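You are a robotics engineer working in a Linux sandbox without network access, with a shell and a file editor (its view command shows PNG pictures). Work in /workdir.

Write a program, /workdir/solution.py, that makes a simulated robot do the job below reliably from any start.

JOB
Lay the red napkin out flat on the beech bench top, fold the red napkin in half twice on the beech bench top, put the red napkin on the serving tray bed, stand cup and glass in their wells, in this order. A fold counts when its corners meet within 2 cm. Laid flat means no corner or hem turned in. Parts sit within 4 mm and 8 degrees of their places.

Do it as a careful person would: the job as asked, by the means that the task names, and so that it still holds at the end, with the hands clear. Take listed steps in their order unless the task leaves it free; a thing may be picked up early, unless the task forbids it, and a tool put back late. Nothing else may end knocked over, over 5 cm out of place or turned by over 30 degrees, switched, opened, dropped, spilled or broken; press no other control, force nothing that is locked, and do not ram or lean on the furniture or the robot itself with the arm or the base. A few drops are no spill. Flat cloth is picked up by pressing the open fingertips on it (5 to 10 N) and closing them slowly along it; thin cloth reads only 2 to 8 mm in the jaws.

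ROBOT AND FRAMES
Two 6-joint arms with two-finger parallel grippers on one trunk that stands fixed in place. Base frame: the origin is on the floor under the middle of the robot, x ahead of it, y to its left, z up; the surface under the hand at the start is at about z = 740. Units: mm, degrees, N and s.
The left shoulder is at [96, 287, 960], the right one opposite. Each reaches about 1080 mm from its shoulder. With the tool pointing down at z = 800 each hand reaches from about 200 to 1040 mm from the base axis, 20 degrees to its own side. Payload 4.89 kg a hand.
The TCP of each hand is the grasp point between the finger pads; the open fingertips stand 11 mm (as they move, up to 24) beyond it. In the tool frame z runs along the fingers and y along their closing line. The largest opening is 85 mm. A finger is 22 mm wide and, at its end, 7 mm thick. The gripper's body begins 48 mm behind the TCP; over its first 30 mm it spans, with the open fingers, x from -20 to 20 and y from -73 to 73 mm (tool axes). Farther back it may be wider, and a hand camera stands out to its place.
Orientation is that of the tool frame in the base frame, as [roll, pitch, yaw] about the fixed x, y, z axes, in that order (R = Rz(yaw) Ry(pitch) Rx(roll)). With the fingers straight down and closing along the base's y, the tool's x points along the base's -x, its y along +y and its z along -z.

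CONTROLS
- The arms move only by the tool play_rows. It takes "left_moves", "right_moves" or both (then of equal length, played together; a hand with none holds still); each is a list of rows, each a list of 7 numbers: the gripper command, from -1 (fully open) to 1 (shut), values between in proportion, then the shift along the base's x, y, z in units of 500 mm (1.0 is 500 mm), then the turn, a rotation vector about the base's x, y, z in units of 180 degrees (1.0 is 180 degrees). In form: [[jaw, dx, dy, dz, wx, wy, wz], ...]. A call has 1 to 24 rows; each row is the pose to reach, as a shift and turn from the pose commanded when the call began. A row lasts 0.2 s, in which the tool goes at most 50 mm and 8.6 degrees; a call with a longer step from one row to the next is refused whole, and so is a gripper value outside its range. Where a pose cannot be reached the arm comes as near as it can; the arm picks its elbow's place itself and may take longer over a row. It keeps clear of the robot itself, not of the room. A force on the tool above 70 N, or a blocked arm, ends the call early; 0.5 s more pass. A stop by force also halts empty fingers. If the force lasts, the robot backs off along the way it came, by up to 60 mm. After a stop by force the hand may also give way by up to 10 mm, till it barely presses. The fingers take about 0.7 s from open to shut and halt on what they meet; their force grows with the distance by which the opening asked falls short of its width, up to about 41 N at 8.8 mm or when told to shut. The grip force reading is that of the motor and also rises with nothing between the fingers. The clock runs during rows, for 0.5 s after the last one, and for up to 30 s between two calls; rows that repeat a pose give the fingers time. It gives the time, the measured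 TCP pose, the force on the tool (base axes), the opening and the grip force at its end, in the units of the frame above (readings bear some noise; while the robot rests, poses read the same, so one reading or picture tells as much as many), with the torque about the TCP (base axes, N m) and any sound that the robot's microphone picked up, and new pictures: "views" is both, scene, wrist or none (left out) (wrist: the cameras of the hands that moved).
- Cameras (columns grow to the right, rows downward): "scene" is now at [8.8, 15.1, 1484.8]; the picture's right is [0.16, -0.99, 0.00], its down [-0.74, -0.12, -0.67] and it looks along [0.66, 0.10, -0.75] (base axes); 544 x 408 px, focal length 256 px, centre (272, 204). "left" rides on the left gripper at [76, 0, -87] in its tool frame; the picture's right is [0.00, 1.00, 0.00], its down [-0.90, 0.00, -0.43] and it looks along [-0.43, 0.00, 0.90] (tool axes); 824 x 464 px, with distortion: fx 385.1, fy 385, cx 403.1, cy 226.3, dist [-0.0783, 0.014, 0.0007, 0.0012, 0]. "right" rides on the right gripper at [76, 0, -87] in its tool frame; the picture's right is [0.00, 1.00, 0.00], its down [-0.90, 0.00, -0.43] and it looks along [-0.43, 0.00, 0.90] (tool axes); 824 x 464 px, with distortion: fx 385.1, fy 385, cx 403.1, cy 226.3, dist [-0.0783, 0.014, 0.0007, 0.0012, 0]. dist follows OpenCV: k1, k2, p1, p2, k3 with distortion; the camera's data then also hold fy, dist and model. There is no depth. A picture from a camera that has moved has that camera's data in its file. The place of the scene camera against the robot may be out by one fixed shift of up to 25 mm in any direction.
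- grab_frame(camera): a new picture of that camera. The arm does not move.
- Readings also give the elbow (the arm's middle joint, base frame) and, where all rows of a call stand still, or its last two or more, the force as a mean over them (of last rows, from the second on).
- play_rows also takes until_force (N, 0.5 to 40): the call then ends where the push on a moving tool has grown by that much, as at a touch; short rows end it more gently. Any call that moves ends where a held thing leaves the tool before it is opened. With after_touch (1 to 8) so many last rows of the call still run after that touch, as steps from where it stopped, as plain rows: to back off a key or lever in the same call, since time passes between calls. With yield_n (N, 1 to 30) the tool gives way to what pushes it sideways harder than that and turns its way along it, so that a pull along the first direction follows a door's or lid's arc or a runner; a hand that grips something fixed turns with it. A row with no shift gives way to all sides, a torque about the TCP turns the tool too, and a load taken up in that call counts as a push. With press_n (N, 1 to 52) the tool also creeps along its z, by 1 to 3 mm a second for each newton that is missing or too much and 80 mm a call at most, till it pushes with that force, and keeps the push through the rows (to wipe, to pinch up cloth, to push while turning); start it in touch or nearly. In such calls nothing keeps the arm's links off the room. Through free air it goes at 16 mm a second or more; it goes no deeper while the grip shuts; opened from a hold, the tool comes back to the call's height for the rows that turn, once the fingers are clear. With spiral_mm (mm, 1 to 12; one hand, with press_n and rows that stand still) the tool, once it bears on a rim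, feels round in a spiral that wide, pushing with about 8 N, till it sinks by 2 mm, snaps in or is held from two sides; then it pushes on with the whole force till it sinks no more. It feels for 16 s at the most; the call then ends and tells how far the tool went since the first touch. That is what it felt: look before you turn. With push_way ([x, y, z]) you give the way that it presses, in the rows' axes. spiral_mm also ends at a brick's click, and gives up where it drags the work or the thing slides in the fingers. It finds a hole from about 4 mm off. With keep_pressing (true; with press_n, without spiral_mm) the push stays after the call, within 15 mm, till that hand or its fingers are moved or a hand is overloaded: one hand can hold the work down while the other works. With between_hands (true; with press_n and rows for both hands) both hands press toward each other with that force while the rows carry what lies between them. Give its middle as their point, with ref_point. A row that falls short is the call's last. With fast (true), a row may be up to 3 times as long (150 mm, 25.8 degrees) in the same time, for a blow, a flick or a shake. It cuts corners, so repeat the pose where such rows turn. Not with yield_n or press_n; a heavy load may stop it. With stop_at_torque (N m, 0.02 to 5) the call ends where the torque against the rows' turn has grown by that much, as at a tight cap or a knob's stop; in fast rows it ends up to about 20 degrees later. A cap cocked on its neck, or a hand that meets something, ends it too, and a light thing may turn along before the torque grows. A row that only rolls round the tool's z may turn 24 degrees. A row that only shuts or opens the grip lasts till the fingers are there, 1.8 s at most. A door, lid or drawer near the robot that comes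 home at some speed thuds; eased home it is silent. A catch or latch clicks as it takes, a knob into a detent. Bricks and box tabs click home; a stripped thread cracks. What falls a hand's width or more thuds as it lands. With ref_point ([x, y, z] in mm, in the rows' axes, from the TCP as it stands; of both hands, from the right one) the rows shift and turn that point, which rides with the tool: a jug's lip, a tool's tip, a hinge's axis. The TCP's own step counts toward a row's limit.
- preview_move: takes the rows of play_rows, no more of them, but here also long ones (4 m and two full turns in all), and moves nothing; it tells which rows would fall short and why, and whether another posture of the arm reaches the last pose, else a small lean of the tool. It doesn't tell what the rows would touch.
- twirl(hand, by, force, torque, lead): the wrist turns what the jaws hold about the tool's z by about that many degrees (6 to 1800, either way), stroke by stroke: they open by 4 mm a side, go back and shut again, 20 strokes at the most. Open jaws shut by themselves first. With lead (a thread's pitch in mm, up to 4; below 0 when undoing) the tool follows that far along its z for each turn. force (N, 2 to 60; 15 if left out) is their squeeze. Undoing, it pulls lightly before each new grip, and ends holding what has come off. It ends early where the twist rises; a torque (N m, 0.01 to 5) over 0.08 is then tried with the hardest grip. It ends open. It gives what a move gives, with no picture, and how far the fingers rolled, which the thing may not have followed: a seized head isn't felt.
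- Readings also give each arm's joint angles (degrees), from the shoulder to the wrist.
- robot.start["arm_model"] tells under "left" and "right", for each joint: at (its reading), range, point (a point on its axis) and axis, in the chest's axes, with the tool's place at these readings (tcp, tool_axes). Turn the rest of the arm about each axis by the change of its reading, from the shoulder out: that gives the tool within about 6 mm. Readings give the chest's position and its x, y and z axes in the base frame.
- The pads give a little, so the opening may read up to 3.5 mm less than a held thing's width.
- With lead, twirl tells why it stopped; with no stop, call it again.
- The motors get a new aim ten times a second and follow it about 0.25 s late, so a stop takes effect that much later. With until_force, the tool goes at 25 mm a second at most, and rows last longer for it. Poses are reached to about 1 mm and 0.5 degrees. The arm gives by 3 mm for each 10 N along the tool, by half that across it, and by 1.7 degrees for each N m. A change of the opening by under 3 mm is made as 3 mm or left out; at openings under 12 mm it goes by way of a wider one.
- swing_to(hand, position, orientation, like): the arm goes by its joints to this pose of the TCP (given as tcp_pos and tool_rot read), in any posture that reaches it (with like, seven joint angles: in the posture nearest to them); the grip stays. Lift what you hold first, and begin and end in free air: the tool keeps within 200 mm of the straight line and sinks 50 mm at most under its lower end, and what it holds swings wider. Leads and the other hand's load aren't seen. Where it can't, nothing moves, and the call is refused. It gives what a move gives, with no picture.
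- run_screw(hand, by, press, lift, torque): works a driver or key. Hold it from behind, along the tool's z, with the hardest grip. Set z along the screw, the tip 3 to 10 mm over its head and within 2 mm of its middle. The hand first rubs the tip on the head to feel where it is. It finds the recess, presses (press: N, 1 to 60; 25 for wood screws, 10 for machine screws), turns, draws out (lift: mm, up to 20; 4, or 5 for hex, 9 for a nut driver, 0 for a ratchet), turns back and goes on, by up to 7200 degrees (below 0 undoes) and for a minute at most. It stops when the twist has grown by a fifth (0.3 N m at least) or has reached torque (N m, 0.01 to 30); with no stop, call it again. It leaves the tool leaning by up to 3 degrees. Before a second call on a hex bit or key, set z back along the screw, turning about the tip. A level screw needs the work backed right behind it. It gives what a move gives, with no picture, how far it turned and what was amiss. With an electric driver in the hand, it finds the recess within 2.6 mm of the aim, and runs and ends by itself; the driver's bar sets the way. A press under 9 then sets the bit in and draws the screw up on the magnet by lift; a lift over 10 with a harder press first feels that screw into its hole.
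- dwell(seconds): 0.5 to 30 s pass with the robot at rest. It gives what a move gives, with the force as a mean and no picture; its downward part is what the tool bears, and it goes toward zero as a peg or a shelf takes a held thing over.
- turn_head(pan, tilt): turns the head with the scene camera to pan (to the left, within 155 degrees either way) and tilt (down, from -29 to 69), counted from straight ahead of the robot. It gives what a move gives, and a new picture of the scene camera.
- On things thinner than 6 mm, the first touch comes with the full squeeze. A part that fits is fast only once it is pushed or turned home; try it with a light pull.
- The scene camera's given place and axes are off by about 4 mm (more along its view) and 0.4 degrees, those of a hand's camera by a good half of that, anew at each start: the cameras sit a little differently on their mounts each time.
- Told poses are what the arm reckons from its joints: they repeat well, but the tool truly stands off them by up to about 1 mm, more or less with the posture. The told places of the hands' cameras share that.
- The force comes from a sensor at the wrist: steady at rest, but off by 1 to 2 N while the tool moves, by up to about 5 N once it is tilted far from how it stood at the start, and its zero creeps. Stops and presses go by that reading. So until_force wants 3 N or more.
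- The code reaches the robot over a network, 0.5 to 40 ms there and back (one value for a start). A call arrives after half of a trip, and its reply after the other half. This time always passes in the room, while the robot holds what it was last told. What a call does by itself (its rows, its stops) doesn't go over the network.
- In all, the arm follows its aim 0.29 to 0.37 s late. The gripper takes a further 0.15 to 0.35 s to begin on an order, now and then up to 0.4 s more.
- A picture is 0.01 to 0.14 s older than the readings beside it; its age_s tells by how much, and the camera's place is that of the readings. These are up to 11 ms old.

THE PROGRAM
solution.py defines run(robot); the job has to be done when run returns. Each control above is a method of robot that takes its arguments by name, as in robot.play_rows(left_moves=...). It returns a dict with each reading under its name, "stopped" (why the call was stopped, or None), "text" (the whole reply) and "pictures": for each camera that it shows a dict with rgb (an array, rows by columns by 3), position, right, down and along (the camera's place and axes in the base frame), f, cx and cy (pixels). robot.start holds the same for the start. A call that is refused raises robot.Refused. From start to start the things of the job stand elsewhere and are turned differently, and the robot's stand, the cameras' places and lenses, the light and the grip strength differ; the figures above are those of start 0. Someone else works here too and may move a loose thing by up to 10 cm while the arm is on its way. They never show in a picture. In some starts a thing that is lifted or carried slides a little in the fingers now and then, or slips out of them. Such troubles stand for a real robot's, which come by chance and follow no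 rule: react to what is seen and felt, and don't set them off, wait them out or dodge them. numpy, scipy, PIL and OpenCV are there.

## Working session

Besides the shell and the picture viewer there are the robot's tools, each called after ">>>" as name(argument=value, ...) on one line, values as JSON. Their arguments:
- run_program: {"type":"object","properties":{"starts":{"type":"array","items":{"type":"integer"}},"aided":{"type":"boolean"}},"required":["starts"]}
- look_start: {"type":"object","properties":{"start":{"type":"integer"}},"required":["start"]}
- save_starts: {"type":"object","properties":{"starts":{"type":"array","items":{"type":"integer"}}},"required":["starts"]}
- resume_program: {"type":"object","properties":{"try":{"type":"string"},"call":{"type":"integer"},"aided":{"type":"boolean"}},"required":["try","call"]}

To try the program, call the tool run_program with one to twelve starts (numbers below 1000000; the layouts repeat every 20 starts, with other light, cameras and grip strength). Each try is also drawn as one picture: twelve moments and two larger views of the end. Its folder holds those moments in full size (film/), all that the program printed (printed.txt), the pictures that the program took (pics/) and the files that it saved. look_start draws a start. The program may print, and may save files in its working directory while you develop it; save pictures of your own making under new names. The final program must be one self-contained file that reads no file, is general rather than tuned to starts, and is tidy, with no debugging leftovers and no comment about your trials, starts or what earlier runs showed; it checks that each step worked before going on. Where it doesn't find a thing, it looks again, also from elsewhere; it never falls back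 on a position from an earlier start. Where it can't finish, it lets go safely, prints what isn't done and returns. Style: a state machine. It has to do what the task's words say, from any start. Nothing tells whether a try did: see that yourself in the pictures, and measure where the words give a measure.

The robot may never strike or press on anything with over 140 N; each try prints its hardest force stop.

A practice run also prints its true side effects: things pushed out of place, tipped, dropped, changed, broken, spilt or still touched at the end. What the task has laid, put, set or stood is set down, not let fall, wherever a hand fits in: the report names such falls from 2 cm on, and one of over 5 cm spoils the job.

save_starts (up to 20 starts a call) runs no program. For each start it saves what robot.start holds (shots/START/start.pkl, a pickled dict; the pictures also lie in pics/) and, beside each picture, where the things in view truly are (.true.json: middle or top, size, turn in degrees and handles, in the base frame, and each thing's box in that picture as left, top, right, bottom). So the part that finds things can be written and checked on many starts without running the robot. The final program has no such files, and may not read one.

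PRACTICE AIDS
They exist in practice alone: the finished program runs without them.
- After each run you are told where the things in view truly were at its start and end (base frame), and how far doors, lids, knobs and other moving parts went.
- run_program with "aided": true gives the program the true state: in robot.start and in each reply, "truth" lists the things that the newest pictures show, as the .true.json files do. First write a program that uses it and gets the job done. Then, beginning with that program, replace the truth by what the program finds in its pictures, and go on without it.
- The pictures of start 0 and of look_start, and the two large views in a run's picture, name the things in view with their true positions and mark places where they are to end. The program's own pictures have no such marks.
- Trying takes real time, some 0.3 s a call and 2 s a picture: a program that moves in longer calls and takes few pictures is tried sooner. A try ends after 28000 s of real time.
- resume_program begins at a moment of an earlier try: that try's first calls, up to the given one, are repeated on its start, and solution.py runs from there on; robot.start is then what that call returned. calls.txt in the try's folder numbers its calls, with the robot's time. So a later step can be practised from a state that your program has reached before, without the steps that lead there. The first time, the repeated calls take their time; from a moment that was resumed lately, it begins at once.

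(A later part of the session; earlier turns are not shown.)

```bash
cd /workdir; cat src/a_motion.py
```

```text
import collections
import itertools

import cv2
import numpy as np
from scipy import ndimage, optimize
from scipy.spatial.distance import cdist
from scipy.spatial.transform import Rotation

HANDS = ("left", "right")
SIDE = {"left": 1, "right": -1}
BENCH_Z = 740.0
TIP = 24.0          # from the TCP to the ends of the shut fingers
OPEN = 85.0
NAPKIN = 350.0      # the length of its hems
HOVER = 60.0        # from where the fingers come down on cloth
UP = np.array([0.0, 0.0, 1.0])


class Setback(Exception):
    """A step did not work; the state machine looks again and decides anew."""


# ------------------------------------------------------------------ geometry

def unit(v):
    v = np.asarray(v, float)
    return v / max(np.linalg.norm(v), 1e-9)


def norm(v):
    return float(np.linalg.norm(v))


def bearing(v):
    return float(np.degrees(np.arctan2(v[1], v[0])))


def heading(degrees):
    return np.array([np.cos(np.radians(degrees)), np.sin(np.radians(degrees))])


def left_of(v):
    return np.array([-v[1], v[0]])


def wrap(degrees, period=360.0):
    return (degrees + period / 2) % period - period / 2


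def other(hand):
    return HANDS[hand == "left"]


def pose(xy, height, yaw, lean=(0.0, 0.0)):
    """A hand's pose: where the shut fingertips are (height over the bench), the way its
    camera faces (the jaws close across it), and the degrees the fingertips swing along x and y."""
    return np.array([xy[0], xy[1], BENCH_Z + height, yaw, lean[0], lean[1]], float)


def shifted(p, xy=(0.0, 0.0), up=0.0):
    return p + [xy[0], xy[1], up, 0, 0, 0]


def at_height(p, height):
    return shifted(p, up=BENCH_Z + height - p[2])


def height_of(p):
    return p[2] - BENCH_Z


def middle_of(poses):
    return np.mean([p[:2] for p in poses.values()], axis=0)


def turned(v, degrees):
    c, s = heading(degrees)
    return c * v + s * left_of(v)


def tool_axes(p):
    c, s = heading(p[3])
    upright = np.array([[-c, -s, 0.0], [-s, c, 0.0], [0.0, 0.0, -1.0]])
    return cv2.Rodrigues(np.radians([p[5], -p[4], 0.0]))[0] @ upright


# ------------------------------------------------------------------ the arms' shape

class Arm:
    """Where the links of one arm stand for a pose of its hand."""
    UPPER, FORE, OFFSET, WRIST, TOOL = 425.0, 392.0, 134.0, 100.0, 242.0

    def __init__(self, hand, p):
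        self.side, self.p, self.axes = SIDE[hand], p, tool_axes(p)
        self.base = self.base_of(hand)
        z = self.axes[:, 2]
        self.wrist = p[:3] - (TIP + self.TOOL) * z
        out = (self.wrist - self.base)[:2]
        self.azimuth = bearing(out) + self.side * np.degrees(
            np.arcsin(min(1.0, self.OFFSET / norm(out))))
        c, s = heading(self.azimuth)
        self.ahead, self.across = np.array([c, s, 0.0]), np.array([-s, c, 0.0])
        self.knuckle = unit([-z[2] * c, -z[2] * s, z[0] * c + z[1] * s])
        end = self.wrist - self.WRIST * self.knuckle - self.base
        self.span = np.array([end @ self.ahead, end[2]])
        roll = bearing([-self.axes[:, 0] @ self.knuckle, self.axes[:, 1] @ -self.knuckle])
        self.roll = p[3] - self.azimuth + wrap(roll - p[3] + self.azimuth)

    @staticmethod
    def base_of(hand):
        return np.array([60.0, 420.0 * SIDE[hand], 960.0])

    def spare_reach(self):
        return min(self.UPPER + self.FORE - 8 - norm(self.span), self.span[0] - 190)

    def is_possible(self):
        x, y, z = self.axes[2]
        lowest = min(80 * x - 125 * z - 20 * abs(y) - 32, -80 * z - 52 * abs(y) - 20)
        return self.spare_reach() >= 0 and abs(self.roll) <= 171 and height_of(self.p) + lowest > 16

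    def spheres(self):
        """Centres and radii of balls that together cover the forearm, wrist, gripper and camera."""
        x, y, z = self.axes.T
        d = min(norm(self.span), self.UPPER + self.FORE)
        rise = bearing(self.span) + np.degrees(np.arccos(np.clip(
            (d * d + self.UPPER ** 2 - self.FORE ** 2) / (2 * d * self.UPPER), -1, 1)))
        c, s = heading(rise)
        elbow = self.base + self.UPPER * (c * self.ahead + s * UP)
        inward = -self.side * self.across
        end = self.base + self.span[0] * self.ahead + self.span[1] * UP
        joint, tip = end + self.OFFSET * inward, self.p[:3]
        rods = [(elbow, elbow + 150 * inward, 60, 4), (elbow, end, 46, 10),
                (end - 25 * inward, joint, 44, 5), (joint - 25 * self.knuckle, self.wrist, 44, 4),
                (self.wrist - 25 * z, tip - 115 * z, 44, 6),
                (tip - 80 * z - 52 * y, tip - 80 * z + 52 * y, 24, 4),
                (tip - 40 * z - 35 * y, tip - 40 * z + 35 * y, 18, 3),
                (tip - 125 * z + 80 * x - 20 * y, tip - 125 * z + 80 * x + 20 * y, 32, 2)]
        centres = [a + (b - a) * np.linspace(0, 1, n)[:, None] for a, b, _, n in rods]
        return np.vstack(centres), np.concatenate([[r] * n for _, _, r, n in rods])


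def clearance(left, right):
    (a, ra), (b, rb) = Arm("left", left).spheres(), Arm("right", right).spheres()
    return float((cdist(a, b) - ra[:, None] - rb).min())


def within_reach(hand, p, most=40.0):
    """The pose itself, or with the fingers swung outward as far as the arm needs to get there."""
    outward = np.r_[0, 0, 0, 0, unit(p[:2] - Arm.base_of(hand)[:2])]
    for swing in np.arange(0.0, most + 1, 4.0):
        if Arm(hand, p + swing * outward).spare_reach() >= 6:
            return p + swing * outward
    return p


def nearest_yaw(hand, p, period=360.0, prefer=None):
    """The same grip, turned by whole periods so that the wrist stays within its range."""
    middle = Arm(hand, p).azimuth
    yaws = [y for y in p[3] + period * np.arange(-8, 9) if abs(y - middle) <= 162]
    prefer = middle if prefer is None else prefer
    q = p.copy()
    q[3] = min(yaws, key=lambda y: abs(y - prefer)) if yaws else middle + wrap(p[3] - middle)
    return q


def looking_down(xy, height, yaw, back=12.0):
    """The pose that holds the hand's camera at this height over xy, which it sees clear of the fingers."""
    p = pose(xy, height, yaw, -back * heading(yaw))
    p[:3] -= tool_axes(p) @ [76.0, 0.0, -87.0 - TIP]
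    return p


# ------------------------------------------------------------------ moving

class Hands:
    """Moves both hands along straight legs, after checking reach and the room between the arms."""
    ROOM, TRAVEL_HEIGHT = 15.0, 120.0
    REST = {h: pose((430, 480 * SIDE[h]), 320, 0) for h in HANDS}

    def __init__(self, robot):
        self.robot, self.reading = robot, dict(robot.start)
        self.jaw = {h: min(self.gap(h), OPEN) if self.gap(h) > 12 else 0.0 for h in HANDS}
        self.holding = {h: None for h in HANDS}
        self.mounting = {h: np.zeros(4) for h in HANDS}

    def call(self, control, **arguments):
        try:
            reply = getattr(self.robot, control)(**arguments)
        except self.robot.Refused as refusal:
            raise Setback(f"refused: {refusal}") from None
        self.reading.update(reply)
        return reply

    def gap(self, hand):
        return self.reading[hand + "_finger_gap"]

    def force(self, hand):
        return np.array(self.reading[hand + "_force"], float)

    def pose(self, hand):
        axes = Rotation.from_euler("xyz", self.reading[hand + "_tool_rot"], degrees=True).as_matrix()
        z = axes[:, 2]
        lean = unit(z[:2]) * np.degrees(np.arccos(np.clip(-z[2], -1, 1)))
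        upright = cv2.Rodrigues(np.radians([-lean[1], lean[0], 0.0]))[0] @ axes
        p = np.r_[self.reading[hand + "_tcp_pos"] + TIP * z, bearing(-upright[:, 0]), lean]
        arm = Arm(hand, p)
        p[3] += wrap(arm.roll) - arm.roll
        return p

    def poses(self):
        return {h: self.pose(h) for h in HANDS}

    def picture(self, hand):
        picture = Picture(self.call("grab_frame", camera=hand)["pictures"][hand], self.mounting[hand])
        picture.hide_fingers(self.gap(hand))
        picture.hide_arm(Arm(other(hand), self.pose(other(hand))))
        return picture

    @staticmethod
    def rows(start, ways, step):
        """For each hand the poses, row by row, that lead from start through its waypoints."""
        rows, last = {h: [] for h in ways}, dict(start)
        for goals in zip(*ways.values()):
            changes = {h: goal - last[h] for h, goal in zip(ways, goals)}
            count = int(np.ceil(max(max((norm(c[:3]) + 0.42 * norm(c[4:])) / step,
                                        (abs(c[3]) + norm(c[4:])) / 7.5, 1) for c in changes.values())))
            for h, change in changes.items():
                rows[h] += [last[h] + change * k / count for k in range(1, count + 1)]
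                last[h] = rows[h][-1]
        return rows

    @classmethod
    def is_free(cls, start, ways, step=45.0):
        rows = cls.rows(start, ways, step)
        least = min(cls.ROOM, clearance(start["left"], start["right"]) - 1)
        for poses in zip(*rows.values()):
            now = {**start, **dict(zip(rows, poses))}
            if not all(Arm(h, now[h]).is_possible() for h in rows):
                return False
            if clearance(now["left"], now["right"]) < least:
                return False
        return True

    def play(self, rows, gaps, **options):
        """Plays rows of poses and openings; tells whether a touch ended them."""
        total = len(next(iter(rows.values())))
        for first in range(0, total, 24):
            moves = {}
            for h in rows:
                now = self.pose(h)
                axes = tool_axes(now)
                moves[h + "_moves"] = []
                for p, gap in zip(rows[h][first:first + 24], gaps[h][first:first + 24]):
                    goal = tool_axes(p)
                    shift = (p[:3] - TIP * goal[:, 2]) - (now[:3] - TIP * axes[:, 2])
                    turn = Rotation.from_matrix(goal @ axes.T).as_rotvec()
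                    moves[h + "_moves"].append([1 - 2 * gap / OPEN, *shift / 500, *turn / np.pi])
                    self.jaw[h] = gap
            reply = self.call("play_rows", **moves, **options)
            if reply["stopped"] and "until_force" in options:
                return True
            if reply["stopped"]:
                raise Setback(f"stopped: {reply['stopped']}")
            if any(norm(self.pose(h)[:2] - rows[h][:first + 24][-1][:2]) > 15 for h in rows):
                raise Setback("a hand fell short of its aim")
        return False

    def move(self, ways, step=42.0, gap=None, **options):
        """Takes each hand named in ways through its list of poses."""
        start = self.poses()
        if not self.is_free(start, ways):
            log('NOT FREE', start, ways)  #dev
            raise Setback("the way is out of reach or too near the other arm")
        rows = self.rows(start, ways, step)
        gaps = {h: [self.jaw[h] if gap is None else gap] * len(rows[h]) for h in rows}
        return self.play(rows, gaps, **options)

    def route(self, goals, start=None):
        """The moves that take empty hands to their goals, high over the bench; None if there are none."""
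        start = start or self.poses()
        idle = {h: self.REST[h] for h in HANDS if h not in goals and not self.holding[h]}
        rests = {h: self.REST[h] for h in goals}
        singly = [{h: goal} for h, goal in goals.items()]
        orders = [[goals], [{**goals, **idle}], [idle, goals], singly, singly[::-1],
                  [{**rests, **idle}, goals], [rests, *singly], [rests, *singly[::-1]]]
        for order in orders:
            now, moves = dict(start), []
            for stage in filter(None, order):
                moves.append({h: [within_reach(h, at_height(p, max(height_of(p), self.TRAVEL_HEIGHT)))
                                  for p in (now[h], goal)] + [goal] for h, goal in stage.items()})
                if not self.is_free(now, moves[-1]):
                    break
                now.update(stage)
            else:
                return moves
        return None

    def travel(self, goals, gap=OPEN):
        moves = self.route(goals)
        if moves is None:
            log('NO ROUTE', self.poses(), goals)  #dev
            raise Setback("no free way for the hands")
        for ways in moves:
            self.move(ways, step=48.0, gap=gap)

    def grip(self, hands, openings, **options):
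        """Runs the jaws through these openings where the hands stand."""
        return self.play({h: [self.pose(h)] * len(openings) for h in hands},
                         {h: list(openings) for h in hands}, **options)
```

```bash
cd /workdir; cat src/b_vision.py
```

```text
# ------------------------------------------------------------------ pictures and maps

# Mixtures of the logarithms of red, green and blue; all but the first ignore the light's strength.
GREY, TAN, WARM, ORANGE, RED = np.float32([[0.3, 0.4, 0.3], [1, -1, 0], [1, 0, -1], [0, 1, -1], [1, -2, 1]])


class Grid:
    """A level raster over the bench; rows run along x and columns along y."""

    def __init__(self, low, high, cell):
        self.low, self.cell = np.asarray(low, float), cell
        self.shape = tuple(np.ceil((np.asarray(high) - self.low) / cell).astype(int))

    @classmethod
    def around(cls, xy, half, cell):
        return cls(np.asarray(xy[:2]) - half, np.asarray(xy[:2]) + half, cell)

    def xy(self, index):
        return self.low + np.asarray(index, float) * self.cell

    def points(self):
        return self.xy(np.moveaxis(np.indices(self.shape), 0, -1))

    def sample(self, image, xy, outside=0.0):
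        index = np.moveaxis((np.asarray(xy) - self.low) / self.cell, -1, 0)
        return ndimage.map_coordinates(image, index.reshape(2, -1), np.float32, order=1,
                                       cval=outside).reshape(index.shape[1:])

    def blur(self, image, mm):
        return cv2.GaussianBlur(image.astype(np.float32), (0, 0), mm / self.cell)

    def spread(self, image, mask, mm):
        """The local mean of the image over the mask, carried on to where the mask is not."""
        shrink = max(1.0, mm / self.cell / 3)
        small = [cv2.resize(np.float32(part), None, fx=1 / shrink, fy=1 / shrink, interpolation=cv2.INTER_AREA)
                 for part in (image * mask, mask)]
        total, share = [ndimage.gaussian_filter(part, mm / self.cell / shrink) + 1e-3 * part.mean()
                        for part in small]
        return cv2.resize(total / (share + 1e-12), self.shape[::-1])

    def peak(self, image):
        return self.xy(np.unravel_index(np.argmax(image), self.shape))

    def morph(self, mask, operation, mm):
        size = 2 * max(1, round(mm / self.cell)) + 1
        disc = cv2.getStructuringElement(cv2.MORPH_ELLIPSE, (size, size))
        return cv2.morphologyEx(mask.astype(np.uint8), operation, disc) > 0

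    def depth(self, mask, border=True):
        """How far each cell of the mask lies from what is not in it."""
        padded = np.pad(mask, 1, constant_values=not border).astype(np.uint8)
        return cv2.distanceTransform(padded, cv2.DIST_L2, 5)[1:-1, 1:-1] * self.cell

    def outline(self, mask):
        contours = cv2.findContours(mask.astype(np.uint8), cv2.RETR_EXTERNAL, cv2.CHAIN_APPROX_NONE)[0]
        return self.xy(max(contours, key=cv2.contourArea)[:, 0, ::-1])

    def area(self, mask):
        return float(mask.sum() * self.cell ** 2)


class Picture:
    """A hand camera's picture, with the parts that show the robot itself marked as hidden."""

    def __init__(self, data, mounting=np.zeros(4)):
        self.rgb = np.asarray(data["rgb"], np.float32)
        self.axes = np.array([data["right"], data["down"], data["along"]], float)
        self.origin = data["position"] + mounting[:2] @ self.axes[:2]
        self.axes = cv2.Rodrigues(np.array([mounting[3], -mounting[2], 0.0]))[0] @ self.axes
        self.focus = np.array([data["f"], data.get("fy", data["f"])])
        self.centre = np.array([data["cx"], data["cy"]], float)
        self.lens = data.get("dist", [0.0] * 5)
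        self.clear = np.ones(self.rgb.shape[:2], np.uint8)

    def project(self, points):
        seen = (points - self.origin) @ self.axes.T
        x, y = np.moveaxis(np.clip(seen[..., :2] / np.maximum(seen[..., 2:], 1.0), -1.6, 1.6), -1, 0)
        k1, k2, p1, p2, k3 = self.lens
        r2 = x * x + y * y
        gain = 1 + r2 * (k1 + r2 * (k2 + r2 * k3))
        bent = np.stack([x * gain + 2 * p1 * x * y + p2 * (r2 + 2 * x * x),
                         y * gain + p1 * (r2 + 2 * y * y) + 2 * p2 * x * y], -1)
        return bent * self.focus + self.centre

    def hide_fingers(self, gap):
        height, width = self.clear.shape
        inner, top = 1.75 * gap - 14, 258 + 0.2 * gap
        for side in (-1, 1):
            shape = [(inner, top), (inner + 65, top), (inner + 140, top + 75), (inner + 340, height),
                     (inner, height)]
            cv2.fillPoly(self.clear, [np.int32([(self.centre[0] + side * u, v) for u, v in shape])], 0)

    def hide_arm(self, arm):
        for centre, radius in zip(*arm.spheres()):
            distance = (centre - self.origin) @ self.axes[2]
            if distance > 0.6 * norm(centre - self.origin):
                size = self.focus[0] * (radius + 12) * norm(centre - self.origin) / distance ** 2
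                cv2.circle(self.clear, tuple(self.project(centre).astype(int).tolist()), int(size), 0, -1)

    def on_plane(self, xy, height):
        """The colours at these points of a level plane, and a weight that is 0 where they are unseen."""
        points = np.dstack([xy, np.full(xy.shape[:2], BENCH_Z + height)])
        pixels = self.project(points).astype(np.float32)
        colours = cv2.remap(self.rgb, pixels, None, cv2.INTER_LINEAR, borderMode=cv2.BORDER_REPLICATE)
        room = cv2.distanceTransform(np.pad(self.clear, 1), cv2.DIST_L2, 3)[1:-1, 1:-1]
        room = np.clip(cv2.remap(room, pixels, None, cv2.INTER_LINEAR) - 2, 0, 30) / 30
        return colours, room * (300 / np.linalg.norm(points - self.origin, axis=-1)) ** 3


class Map:
    """Pictures laid onto one level plane, as logarithms of their colours."""

    def __init__(self, pictures, grid, height):
        views = [picture.on_plane(grid.points(), height) for picture in pictures]
        self.views = [(np.log(colours + 6), weight ** 3) for colours, weight in views if weight.any()]
        self.total = sum((weight for _, weight in self.views), np.zeros(grid.shape))
        self.grid, self.seen = grid, self.total > 0

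    def blend(self, feature):
        """A feature, worked out for each picture alone and averaged in favour of the nearest."""
        parts = (feature(logs, weight > 0) * weight for logs, weight in self.views)
        return sum(parts, np.zeros(self.grid.shape)) / np.where(self.seen, self.total, 1.0)

    def mix(self, amounts):
        return self.blend(lambda logs, seen: logs @ amounts)

    def contrast(self, mm):
        """Brightness against that of the surroundings."""
        return self.blend(lambda logs, seen: logs @ GREY - self.grid.spread(logs @ GREY, seen, mm))

    def dark_lines(self):
        size = 2 * round(4 / self.grid.cell) + 1
        return self.blend(lambda logs, seen: ndimage.black_tophat(logs @ GREY, size))


# ------------------------------------------------------------------ bench, tray, cup and glass

class Bench:
    """The bench top: the rectangle ahead of the robot over which the tan colour lasts."""

    def __init__(self, pictures):
        grid = Grid((160, -760), (1320, 1100), 4.0)
        view = Map(pictures, grid, 0.0)
        xs, ys = grid.points()[:, 0, 0], grid.points()[0, :, 1]
        tan = view.mix(TAN) * (view.mix(RED) < 0.25)

        def ends(places, band, inside):
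            middle = np.searchsorted(places, inside)
            for way in (-1, 1):
                part = band[middle::way]
                drop = np.argmax(np.r_[np.median(part[:-5] - part[5:], axis=1) > 0.07, True])
                yield places[middle] + way * grid.cell * (drop + 3.5)

        near, far = ends(xs, (tan + 0.25 * view.mix(GREY))[:, (ys > -280) & (ys < 680)], 740)
        right, left = ends(ys, tan[(xs > near + 20) & (xs < near + 600)].T, 100)
        self.low, self.high = np.array([near, right]), np.array([far, left])
        if np.any(self.high - self.low < (500, 900)):
            raise Setback("the bench top was not made out")

    def depth(self, xy):
        return np.minimum(xy - self.low, self.high - xy).min(-1)

    def grid(self, cell):
        return Grid(self.low, self.high, cell)


class Tray:
    """The serving tray; its first axis points from the bed to the wells."""
    HALF, HEIGHT, FLOOR, BED = np.array([165.0, 125.0]), 14.0, 6.0, (-42.0, 0.0)
    LABELS = ((84.0, 58.0), (84.0, -58.0))

    def __init__(self, centre, yaw):
        self.centre, self.yaw = np.array(centre, float), yaw
        self.axes = np.array([heading(yaw), heading(yaw + 90)])

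    def at(self, local):
        return self.centre + np.asarray(local) @ self.axes

    def distance(self, xy):
        beyond = np.abs((xy - self.centre) @ self.axes.T) - self.HALF
        return np.linalg.norm(np.maximum(beyond, 0), axis=-1) + np.minimum(beyond.max(-1), 0)

    @classmethod
    def find(cls, pictures, bench):
        """Fits a rectangle that is darker inside along all its border, with lettering at one end."""
        grid = bench.grid(4.0)
        view = Map(pictures, grid, cls.HEIGHT)
        slopes = np.float32([view.blend(lambda logs, seen: np.gradient(logs @ GREY, axis=k)) for k in (0, 1)])
        slopes /= np.hypot(np.hypot(*slopes), 0.1)
        lettering = grid.blur(np.clip(view.contrast(5), 0, 0.4), 8)
        stencil, guesses = Grid.around((0, 0), 222, 4.0).points() + 2, []
        for yaw in range(0, 180, 2):
            distance = cls((0, 0), yaw).distance(stencil)
            border = np.exp(-(distance / 5) ** 2)
            score = sum(cv2.filter2D(slope, -1, np.float32(normal * border / border.sum() / grid.cell),
                                     borderType=cv2.BORDER_CONSTANT)
                        for slope, normal in zip(slopes, np.gradient(distance)))
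            for tray in (cls(grid.peak(score), yaw), cls(grid.peak(score), yaw + 180)):
                guesses.append((score.max() + 2 * grid.sample(lettering, tray.at(cls.LABELS)).min(), tray))
        score, tray = max(guesses, key=lambda guess: guess[0])
        log('  tray score', round(score, 2), max(g[0] for g in guesses if abs(wrap(g[1].yaw - tray.yaw)) > 20).round(2))  #dev
        if score < 0.3:
            raise Setback("the tray was not found")
        return tray


def trace_circle(grid, image, radius, near, within, gain=None, strict=True):
    """The centre of the circle along which the image, or the given function of its outward slope,
    is greatest; None if too little of it is round."""
    rays = heading(np.arange(0, 360, 5.0)).T
    radii = radius + np.arange(-4, 4.1, 0.25)

    def response(centres, radii):
        points = centres[..., None, None, :] + rays[:, None] * radii[:, None]
        if gain is None:
            return grid.sample(image, points)
        outward = rays[:, None] * 0.75
        return gain(grid.sample(image, points + outward) - grid.sample(image, points - outward))

    centres = Grid.around(near, within, 1.0).points().reshape(-1, 2)
    scores = np.sqrt(np.maximum(response(centres, np.array([radius])), 0)).mean((1, 2))
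    centre = centres[np.argmax(scores)]
    found = radii[np.argmax(response(centre, radii), axis=1)]
    terms = np.c_[rays, np.ones(len(rays))]
    fit = optimize.least_squares(lambda q: terms @ q - found, [0, 0, radius], loss="cauchy", f_scale=0.4)
    log('  circle', radius, fit.x.round(2), 'round', np.mean(np.abs(fit.fun) < 0.9).round(2))  #dev
    if np.mean(np.abs(fit.fun) < 0.9) > (0.55 if strict else 0.35) and abs(fit.x[2] - radius) < (2 if strict else 4):
        return centre + fit.x[:2]
    return None


class Vessel:
    """The cup or the glass: its rim, its well in the tray and where it was seen last."""

    def __init__(self, name, radius, height, well, well_radius):
        self.name, self.radius, self.height = name, radius, height
        self.well, self.well_radius = well, well_radius
        self.xy, self.handle, self.floor, self.served = None, None, 0.0, False

    def trace_well(self, picture, near):
        grid = Grid.around(near, 55, 0.5)
        grey = grid.blur(Map([picture], grid, Tray.HEIGHT).mix(GREY), 0.5)
        return trace_circle(grid, grey, self.well_radius, near, 18, lambda slope: slope)


class Cup(Vessel):
    def __init__(self):
        super().__init__("cup", 28.0, 55.0, (119.0, 58.0), 19.2)

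    def search(self, pictures, grid, allowed):
        orange = grid.blur(np.minimum(Map(pictures, grid, 0.8 * self.height).mix(ORANGE), 1.0), 16)
        orange = (orange - np.median(orange)) * allowed
        return grid.peak(orange) if orange.max() > 0.15 else None

    def trace(self, picture, near, strict=True):
        grid = Grid.around(near, 80, 0.5)
        view = Map([picture], grid, self.floor + self.height)
        tints = [grid.blur(view.mix(amounts), 0.5) for amounts in (TAN, ORANGE)]
        orange = np.minimum(np.hypot(*[tint - np.median(tint[view.seen]) for tint in tints]), 0.35)
        centre = trace_circle(grid, orange, self.radius, near, 27, lambda slope: -slope, strict)
        if strict and centre is not None:
            angles = np.arange(0, 360, 3.0)
            spokes = centre + heading(angles).T[:, None] * np.arange(32, 44)[:, None]
            self.handle = angles[np.argmax(grid.sample(orange, spokes).mean(1))]
        return centre


class Glass(Vessel):
    def __init__(self):
        super().__init__("glass", 24.3, 76.0, (119.0, -58.0), 23.5)

    def search(self, pictures, grid, allowed):
        """A dark ring that is dark in each of its eighths."""
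        lines = grid.blur(np.minimum(Map(pictures, grid, self.height).dark_lines(), 0.5), 1.5)
        stencil = Grid.around((0, 0), 20.5 * grid.cell, grid.cell).points() + grid.cell / 2
        ring = np.abs(np.linalg.norm(stencil, axis=-1) - self.radius) < 1.5
        eighth = np.floor(np.arctan2(stencil[..., 1], stencil[..., 0]) * 4 / np.pi) % 8
        arcs = [np.float32(ring & (eighth == k)) for k in range(8)]
        score = np.sort([cv2.filter2D(lines, -1, arc / arc.sum()) for arc in arcs], axis=0)[1] * allowed
        log('  glass score', score.max().round(3), (score * (np.linalg.norm(grid.points() - grid.peak(score), axis=-1) > 60)).max().round(3))  #dev
        return grid.peak(score) if score.max() > 0.07 else None

    def trace(self, picture, near, strict=True):
        grid = Grid.around(near, 65, 0.5)
        lines = grid.blur(Map([picture], grid, self.floor + self.height).dark_lines(), 0.7)
        return trace_circle(grid, lines, self.radius, near, 27, strict=strict)


# ------------------------------------------------------------------ the napkin

class Cloth:
    """The napkin's outline: what is red, with the white stripes that adjoin it."""

    def __init__(self, pictures, bench, grid, height=2.0):
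        self.grid = grid
        view = Map(pictures, grid, height)
        self.on_bench = bench.depth(grid.points()) > 3
        self.seen = view.seen & self.on_bench
        self.red = view.mix(RED) > 0.45
        mask = grid.morph(view.blend(self.likeness) > 0.5, cv2.MORPH_CLOSE, 2) & self.seen
        mask = grid.morph(ndimage.binary_fill_holes(mask), cv2.MORPH_OPEN, 1)
        labels, count = ndimage.label(mask)
        reds = ndimage.sum(self.red, labels, range(1, count + 1))
        if not count or reds.max() * grid.cell ** 2 < 1500:
            raise Setback("the napkin is not in view")
        self.mask = labels == 1 + np.argmax(reds)
        self.area, self.outline = grid.area(self.mask), grid.outline(self.mask)
        self.centre = grid.points()[self.mask].mean(0)

    def likeness(self, logs, seen):
        """0 on the ground and 1 on the cloth."""
        grid, seen = self.grid, seen & self.on_bench
        red = grid.morph((logs @ RED > 0.45) & seen, cv2.MORPH_OPEN, 3)
        if not red.any():
            return np.zeros(grid.shape)
        away = grid.depth(~red, border=False)
        ground = seen & (away > 18)
        ground &= ~grid.morph(logs @ ORANGE > np.median(logs[ground] @ ORANGE) + 0.25, cv2.MORPH_DILATE, 5)
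        base = grid.spread(logs @ RED, ground, 25)
        reddish = (logs @ RED - base) / np.maximum(grid.spread(logs @ RED, red, 15) - base, 0.5)
        pale = (grid.spread(logs @ WARM, ground, 25) - logs @ WARM) / 0.36
        bright = (logs[..., 2] - grid.spread(logs[..., 2], red, 15)) / 0.8
        on_dark = grid.spread(logs[..., 1], ground, 25) < grid.spread(logs[..., 1], red, 15) + 0.35
        white = np.where(on_dark, bright - 0.15, np.minimum(pale, bright))
        return (np.clip(1.25 * reddish - 0.125, 0, 1) + np.clip(1.25 * white - 0.125, 0, 1)) * (away < 20)

    def unseen_edge(self):
        """The points of the outline beyond which the napkin may go on out of view."""
        blind = self.grid.morph(self.on_bench & ~self.seen, cv2.MORPH_DILATE, 5)
        return self.outline[self.grid.sample(np.float32(blind), self.outline, outside=1.0) > 0.5]

    def share_near(self, xy, radius):
        return self.grid.sample(self.grid.blur(self.mask, radius / 2), xy)

    def outward(self, xy, radius=40.0):
        """The direction in which the cloth ends at this point of its outline."""
        points = self.grid.points()[self.mask]
        return unit(xy - points[np.linalg.norm(points - xy, axis=1) < radius].mean(0))

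    def tips(self):
        """The outline's points, sharpest first."""
        tips = []
        for point in self.outline[np.argsort(self.share_near(self.outline, 30))]:
            if all(norm(point - tip) > 50 for tip in tips):
                tips.append(point)
        return tips

    def beside(self, tip, distance):
        """The two points of the outline that lie this far to either side of a tip."""
        ring = np.roll(self.outline, -np.argmin(np.linalg.norm(self.outline - tip, axis=1)), axis=0)
        far = np.flatnonzero(np.linalg.norm(ring - tip, axis=1) > distance)
        return [ring[far[0]], ring[far[-1]]] if len(far) else []

    def differs_from(self, earlier):
        """The area that is napkin in only one of the two, not counting a seam along the outline."""
        grid = earlier.grid
        mask, seen = [self.grid.sample(np.float32(m), grid.points()) > 0.5 for m in (self.mask, self.seen)]
        return grid.area(grid.morph((mask != earlier.mask) & seen & earlier.seen, cv2.MORPH_OPEN, 3))


class Quad:
    """An outline taken as four sides; side k runs anticlockwise from corner k to the next."""

    def __init__(self, cloth):
        outline = cloth.outline
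        if cv2.contourArea(np.float32(outline), oriented=True) < 0:
            outline = outline[::-1]
        yaw = cv2.minAreaRect(np.float32(outline))[2]
        ends = [np.argmax(outline @ heading(yaw + 45 + 90 * k)) for k in range(4)]
        self.tips = outline[ends]
        self.edges = [outline[(a + np.arange((b - a) % len(outline) + 1)) % len(outline)]
                      for a, b in zip(ends, np.roll(ends, -1))]
        self.corners = np.array([self.meeting(k) for k in range(4)])
        self.bluntness = cdist(self.corners, outline).min(1)
        self.sides = np.linalg.norm(np.roll(self.corners, -1, 0) - self.corners, axis=1)
        self.diagonals = np.linalg.norm(self.corners[:2] - self.corners[2:], axis=1)
        self.dents = np.array([((edge - self.corners[k]) @ left_of(self.along(k))).max()
                               for k, edge in enumerate(self.edges)])
        self.area, self.centre = cloth.area, self.corners.mean(0)

    def meeting(self, k):
        """Where the sides would meet if they ran on straight to this corner."""
        normals, offsets = [], []
        for edge in (self.edges[k - 1], self.edges[k]):
            distance = np.linalg.norm(edge - self.tips[k], axis=1)
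            points = edge[(distance > 12) & (distance < 70)]
            if len(points) < 10:
                return self.tips[k]
            line = cv2.fitLine(np.float32(points), cv2.DIST_FAIR, 0, 0.01, 0.01).ravel()
            normals.append(left_of(line[:2]))
            offsets.append(normals[-1] @ line[2:])
        return np.linalg.solve(normals, offsets) if abs(np.linalg.det(normals)) > 0.4 else self.tips[k]

    def corner(self, k):
        return self.corners[k % 4]

    def along(self, k):
        return unit(self.corner(k + 1) - self.corner(k))

    def on_side(self, k, share=0.5):
        """The outline's point across from this share of the way along a side."""
        aim = self.corner(k) + share * (self.corner(k + 1) - self.corner(k))
        edge, inward = self.edges[k % 4] - aim, left_of(self.along(k))
        near = np.argsort(np.abs(edge @ self.along(k)))[:15]
        return aim + inward * np.median(edge[near] @ inward)
```

```bash
cd /workdir; cat src/c_plan.py
```

```text
# ------------------------------------------------------------------ planning

class Layout:
    """What stands where on the bench."""

    def __init__(self, bench, tray, vessels):
        self.bench, self.tray, self.vessels = bench, tray, vessels

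    def room(self, xy, bare=True):
        """How far the points keep from the bench's edges, the vessels and, if bare, the tray."""
        rooms = [self.bench.depth(xy)]
        rooms += [np.linalg.norm(xy - v.xy, axis=-1) - 110 for v in self.vessels]
        return np.min(rooms + [self.tray.distance(xy)] * bare, axis=0)

    def level(self, xy):
        return Tray.HEIGHT if self.tray.distance(np.asarray(xy[:2])) < 25 else 0.0

    def workplace(self):
        """The middle of the free square, big enough for the open napkin, that suits both hands best."""
        centres = self.bench.grid(10.0).points()
        square = Grid.around((0, 0), 210, 35).points().reshape(-1, 2) + 17.5
        cover = centres[:, :, None] + square * (NAPKIN / 385)
        room = np.minimum(self.bench.depth(cover), self.tray.distance(cover) - 20).min(-1)
        cost = np.linalg.norm(centres - (600, 0), axis=-1) + 20 * np.maximum(25 - room, 0)
        return centres[np.unravel_index(np.argmin(cost), cost.shape)]


class Lay:
    """A way to lay hanging cloth down: the hands sink while they draw it forward.

    path holds (distance forward, height, backward tilt of the fingers), from the hanging pose on;
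    the trailing edge comes to lie at the distance tail. A neat lay needs bare bench throughout
    and keeps the grips as they are; a rough one needs it only under the trailing edge."""

    def __init__(self, path, tail, width, neat, lift=((0, 100),)):
        self.path, self.tail, self.width, self.neat, self.lift = path, tail, width, neat, lift
        self.half = (path[-1][0] - tail) / 2

    def room(self, layout, centre, forward, span):
        lengthwise, crosswise = np.mgrid[-1:1:9j, -1:1:9j].reshape(2, -1, 1)
        half_width = np.where(lengthwise > 0.5, max(self.width, span), self.width) / 2
        points = centre + lengthwise * (self.half + 12) * forward + crosswise * half_width * left_of(forward)
        bare = points if self.neat else points[lengthwise[:, 0] < -0.4]
        return min(layout.room(points, bare=False).min(), layout.room(bare).min())

    def laying(self, grips, centre, forward, turn):
        """For each hand the poses from the hanging one to the last."""
        ways = {}
        for h, p in grips.items():
            origin = centre - (self.half + self.tail) * forward + turned(p[:2] - middle_of(grips), turn)
            ways[h] = [within_reach(h, pose(origin + s * forward, z, p[3] + turn, -tilt * forward))
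                       for s, z, tilt in self.path]
            if not self.neat:
                for q in ways[h]:
                    q[3] = np.clip(q[3], *Arm(h, q).azimuth + np.array([-150, 150]))
        return ways

    def lifting(self, grips, hanging, forward, turn):
        """The poses that raise the cloth and carry it, with the hands' distance kept, to where it hangs."""
        count = 1 + int(abs(turn) / 15) * (len(grips) - 1)
        ways = {}
        for h, p in grips.items():
            ways[h] = [within_reach(h, at_height(shifted(p, s * turned(forward, -turn)), z)) for s, z in self.lift]
            first, last = ways[h][-1], hanging[h]
            arm_first, arm_last = p[:2] - middle_of(grips), last[:2] - middle_of(hanging)
            for t in np.arange(1, count + 1) / count:
                bow = turned((1 - t) * arm_first + t * turned(arm_last, -turn), t * turn)
                bow -= (1 - t) * arm_first + t * arm_last
                ways[h].append(within_reach(h, shifted(first + t * (last - first), bow)))
        return ways

    def plan(self, layout, grips, start, forwards, preferred, check=None):
        """The best free place and direction, or None. forwards are the directions in which the cloth
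        may be laid as it is held now, and preferred those that are liked for it in the end."""
        options, workplace = [], layout.workplace()
        span = np.ptp([p[:2] for p in grips.values()], axis=0)
        for angle in np.arange(-180, 180, 15.0):
            forward = heading(angle)
            turn = min((wrap(angle - now) for now in forwards), key=abs) if forwards else 0.0
            for offset in Grid.around((15, 15), 135, 30).points().reshape(-1, 2):
                room = self.room(layout, workplace + offset, forward, norm(span))
                if room > 5:
                    cost = (min(abs(wrap(angle - liked)) for liked in preferred) / 30 + norm(offset) / 100
                            + abs(turn) / 120 + max(25 - room, 0) / 25)
                    options.append([cost, workplace + offset, forward, turn])
        options = sorted(options, key=lambda option: option[0])[:250]
        for option in options:
            option.append(self.laying(grips, *option[1:]))
            swings = [norm(p[4:] + tilt * option[2]) for way in option[4].values()
                      for p, (_, _, tilt) in zip(way, self.path)]
            option[0] += max(swings) / (8 if self.neat else 20)
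        for _, centre, forward, turn, laying in sorted(options, key=lambda option: option[0]):
            ends = {h: way[-1] for h, way in laying.items()}
            if not all(Arm(h, way[k]).is_possible() for h, way in laying.items() for k in (0, -1)):
                continue
            lifting = self.lifting(grips, {h: way[0] for h, way in laying.items()}, forward, turn)
            if (Hands.is_free(start, {h: lifting[h] + laying[h] for h in grips}, step=70.0)
                    and (check is None or check(centre, forward, ends))):
                return LayPlan(lifting, laying, centre, forward)
        return None


LayPlan = collections.namedtuple("LayPlan", "lifting laying centre forward")

FROM_ONE_POINT = Lay(((0, 505, 0), (450, 70, 0), (490, 30, 0)), tail=25, width=120, neat=False)
FROM_A_SLANT = Lay(((0, 365, 0), (330, 45, 0), (365, 25, 0)), tail=60, width=150, neat=False)
FROM_TWO_CORNERS = Lay(((0, 375, 0), (25, 335, 0), (335, 30, 0), (375, 10, 0)), tail=35, width=350, neat=False)
FROM_A_HEM = Lay(((0, 365, 0), (25, 328, 0), (333, 30, 0), (368, 6, 0)), tail=35, width=355, neat=True)
FIRST_FOLD = Lay(((0, 215, 0), (30, 190, 0), (100, 140, 10), (205, 28, 20), (230, 10, 20)),
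                 tail=55, width=355, neat=True, lift=((0, 100), (0, 215)))
SECOND_FOLD = Lay(((0, 205, 15), (30, 190, 15), (130, 135, 15), (240, 28, 25), (265, 10, 25)),
                  tail=80, width=190, neat=True, lift=((0, 100), (50, 205)))


def grip_at(hand, xy, yaw, prefer=None):
    """A pose with both fingertips on the bench, leaning along the jaws if the reach needs it; or None."""
    for swing in (0, 8, -8, 16, -16, 24, -24):
        p = nearest_yaw(hand, pose(xy, 0, yaw, swing * heading(yaw)), prefer=prefer)
        if all(Arm(hand, at_height(p, z)).is_possible() for z in (0, HOVER)) and Arm(hand, p).spare_reach() > 5:
            return p
    return None


def pairs_of_grips(a, b):
    """The ways in which the hands can stand at these two points, their jaws closing across the line between."""
    options = []
    for left, right in ((a, b), (b, a)):
        inward = bearing(right - left)
        for turns in itertools.product((0, 180), repeat=2):
            grips = {"left": grip_at("left", left, inward + turns[0]),
                     "right": grip_at("right", right, inward + 180 + turns[1])}
            if all(p is not None for p in grips.values()) and clearance(*grips.values()) > Hands.ROOM + 3:
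                cost = (sum(norm(p[4:]) for p in grips.values()) / 8 + sum(turns) / 400
                        + (right[1] - left[1]) / 300 + max(60 - clearance(*grips.values()), 0) / 60)
                options.append((cost, grips))
    return [grips for _, grips in sorted(options, key=lambda option: option[0])]


def way_between(a, b, allowed):
    """The shortest way from a to b, straight or with one bend, all of whose points are allowed; or None."""
    bends = np.vstack([(a + b) / 2, Grid((280, -500), (1000, 900), 25).points().reshape(-1, 2)])
    shares = np.linspace(0, 1, 30)[:, None, None]
    legs = np.concatenate([a + shares * (bends - a), bends + shares * (b - bends)])
    lengths = np.linalg.norm(bends - a, axis=1) + np.linalg.norm(bends - b, axis=1)
    lengths[~allowed(legs).all(0)] = np.inf
    return legs[:, np.argmin(lengths)] if np.isfinite(lengths.min()) else None


def tow_ways(layout, grip, centre):
    """Ways for the fingers that draw the folded napkin by one corner onto the tray's bed, best first.
    The napkin follows like a trailer, so each is a curve that ends along one of the bed's diagonals."""
    reach, facing = norm(grip - centre), unit(grip - centre)
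    t = np.linspace(0, 1, 40)[:, None]
    weights = np.hstack([(1 - t) ** 3, 3 * t * (1 - t) ** 2, 3 * t * t * (1 - t), t ** 3])
    options = []
    for angle, first, last in itertools.product((45, 135, 225, 315), (80, 160, 300), (150, 250, 400, 550)):
        arriving, behind = heading(layout.tray.yaw + angle), 0.25 * reach
        a, b = centre - behind * facing, layout.tray.at(Tray.BED) - (behind + 40) * arriving
        track = np.vstack([weights @ [a, a + first * facing, b - last * arriving, b],
                           b + np.outer([20, 40], arriving)])
        steps = np.gradient(track, axis=0)
        lengths = np.linalg.norm(steps, axis=1)
        angles = np.unwrap(np.arctan2(steps[:, 1], steps[:, 0]))
        angles[0] += np.radians(wrap(bearing(facing) - np.degrees(angles[0])))
        ahead = np.c_[np.cos(angles), np.sin(angles)]
        fingers = track + (behind + reach) * ahead
        sharpest = np.max(np.abs(np.gradient(angles)) / lengths)
        room = min(layout.room(track + behind * ahead, bare=False).min() - 70,
                   layout.room(fingers, bare=False).min())
        if room > 0 and sharpest < 1 / 25:
            options.append((lengths.sum() + 30000 * sharpest, fingers, np.degrees(angles - angles[0])))
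    return [option[1:] for option in sorted(options, key=lambda option: option[0])]
```

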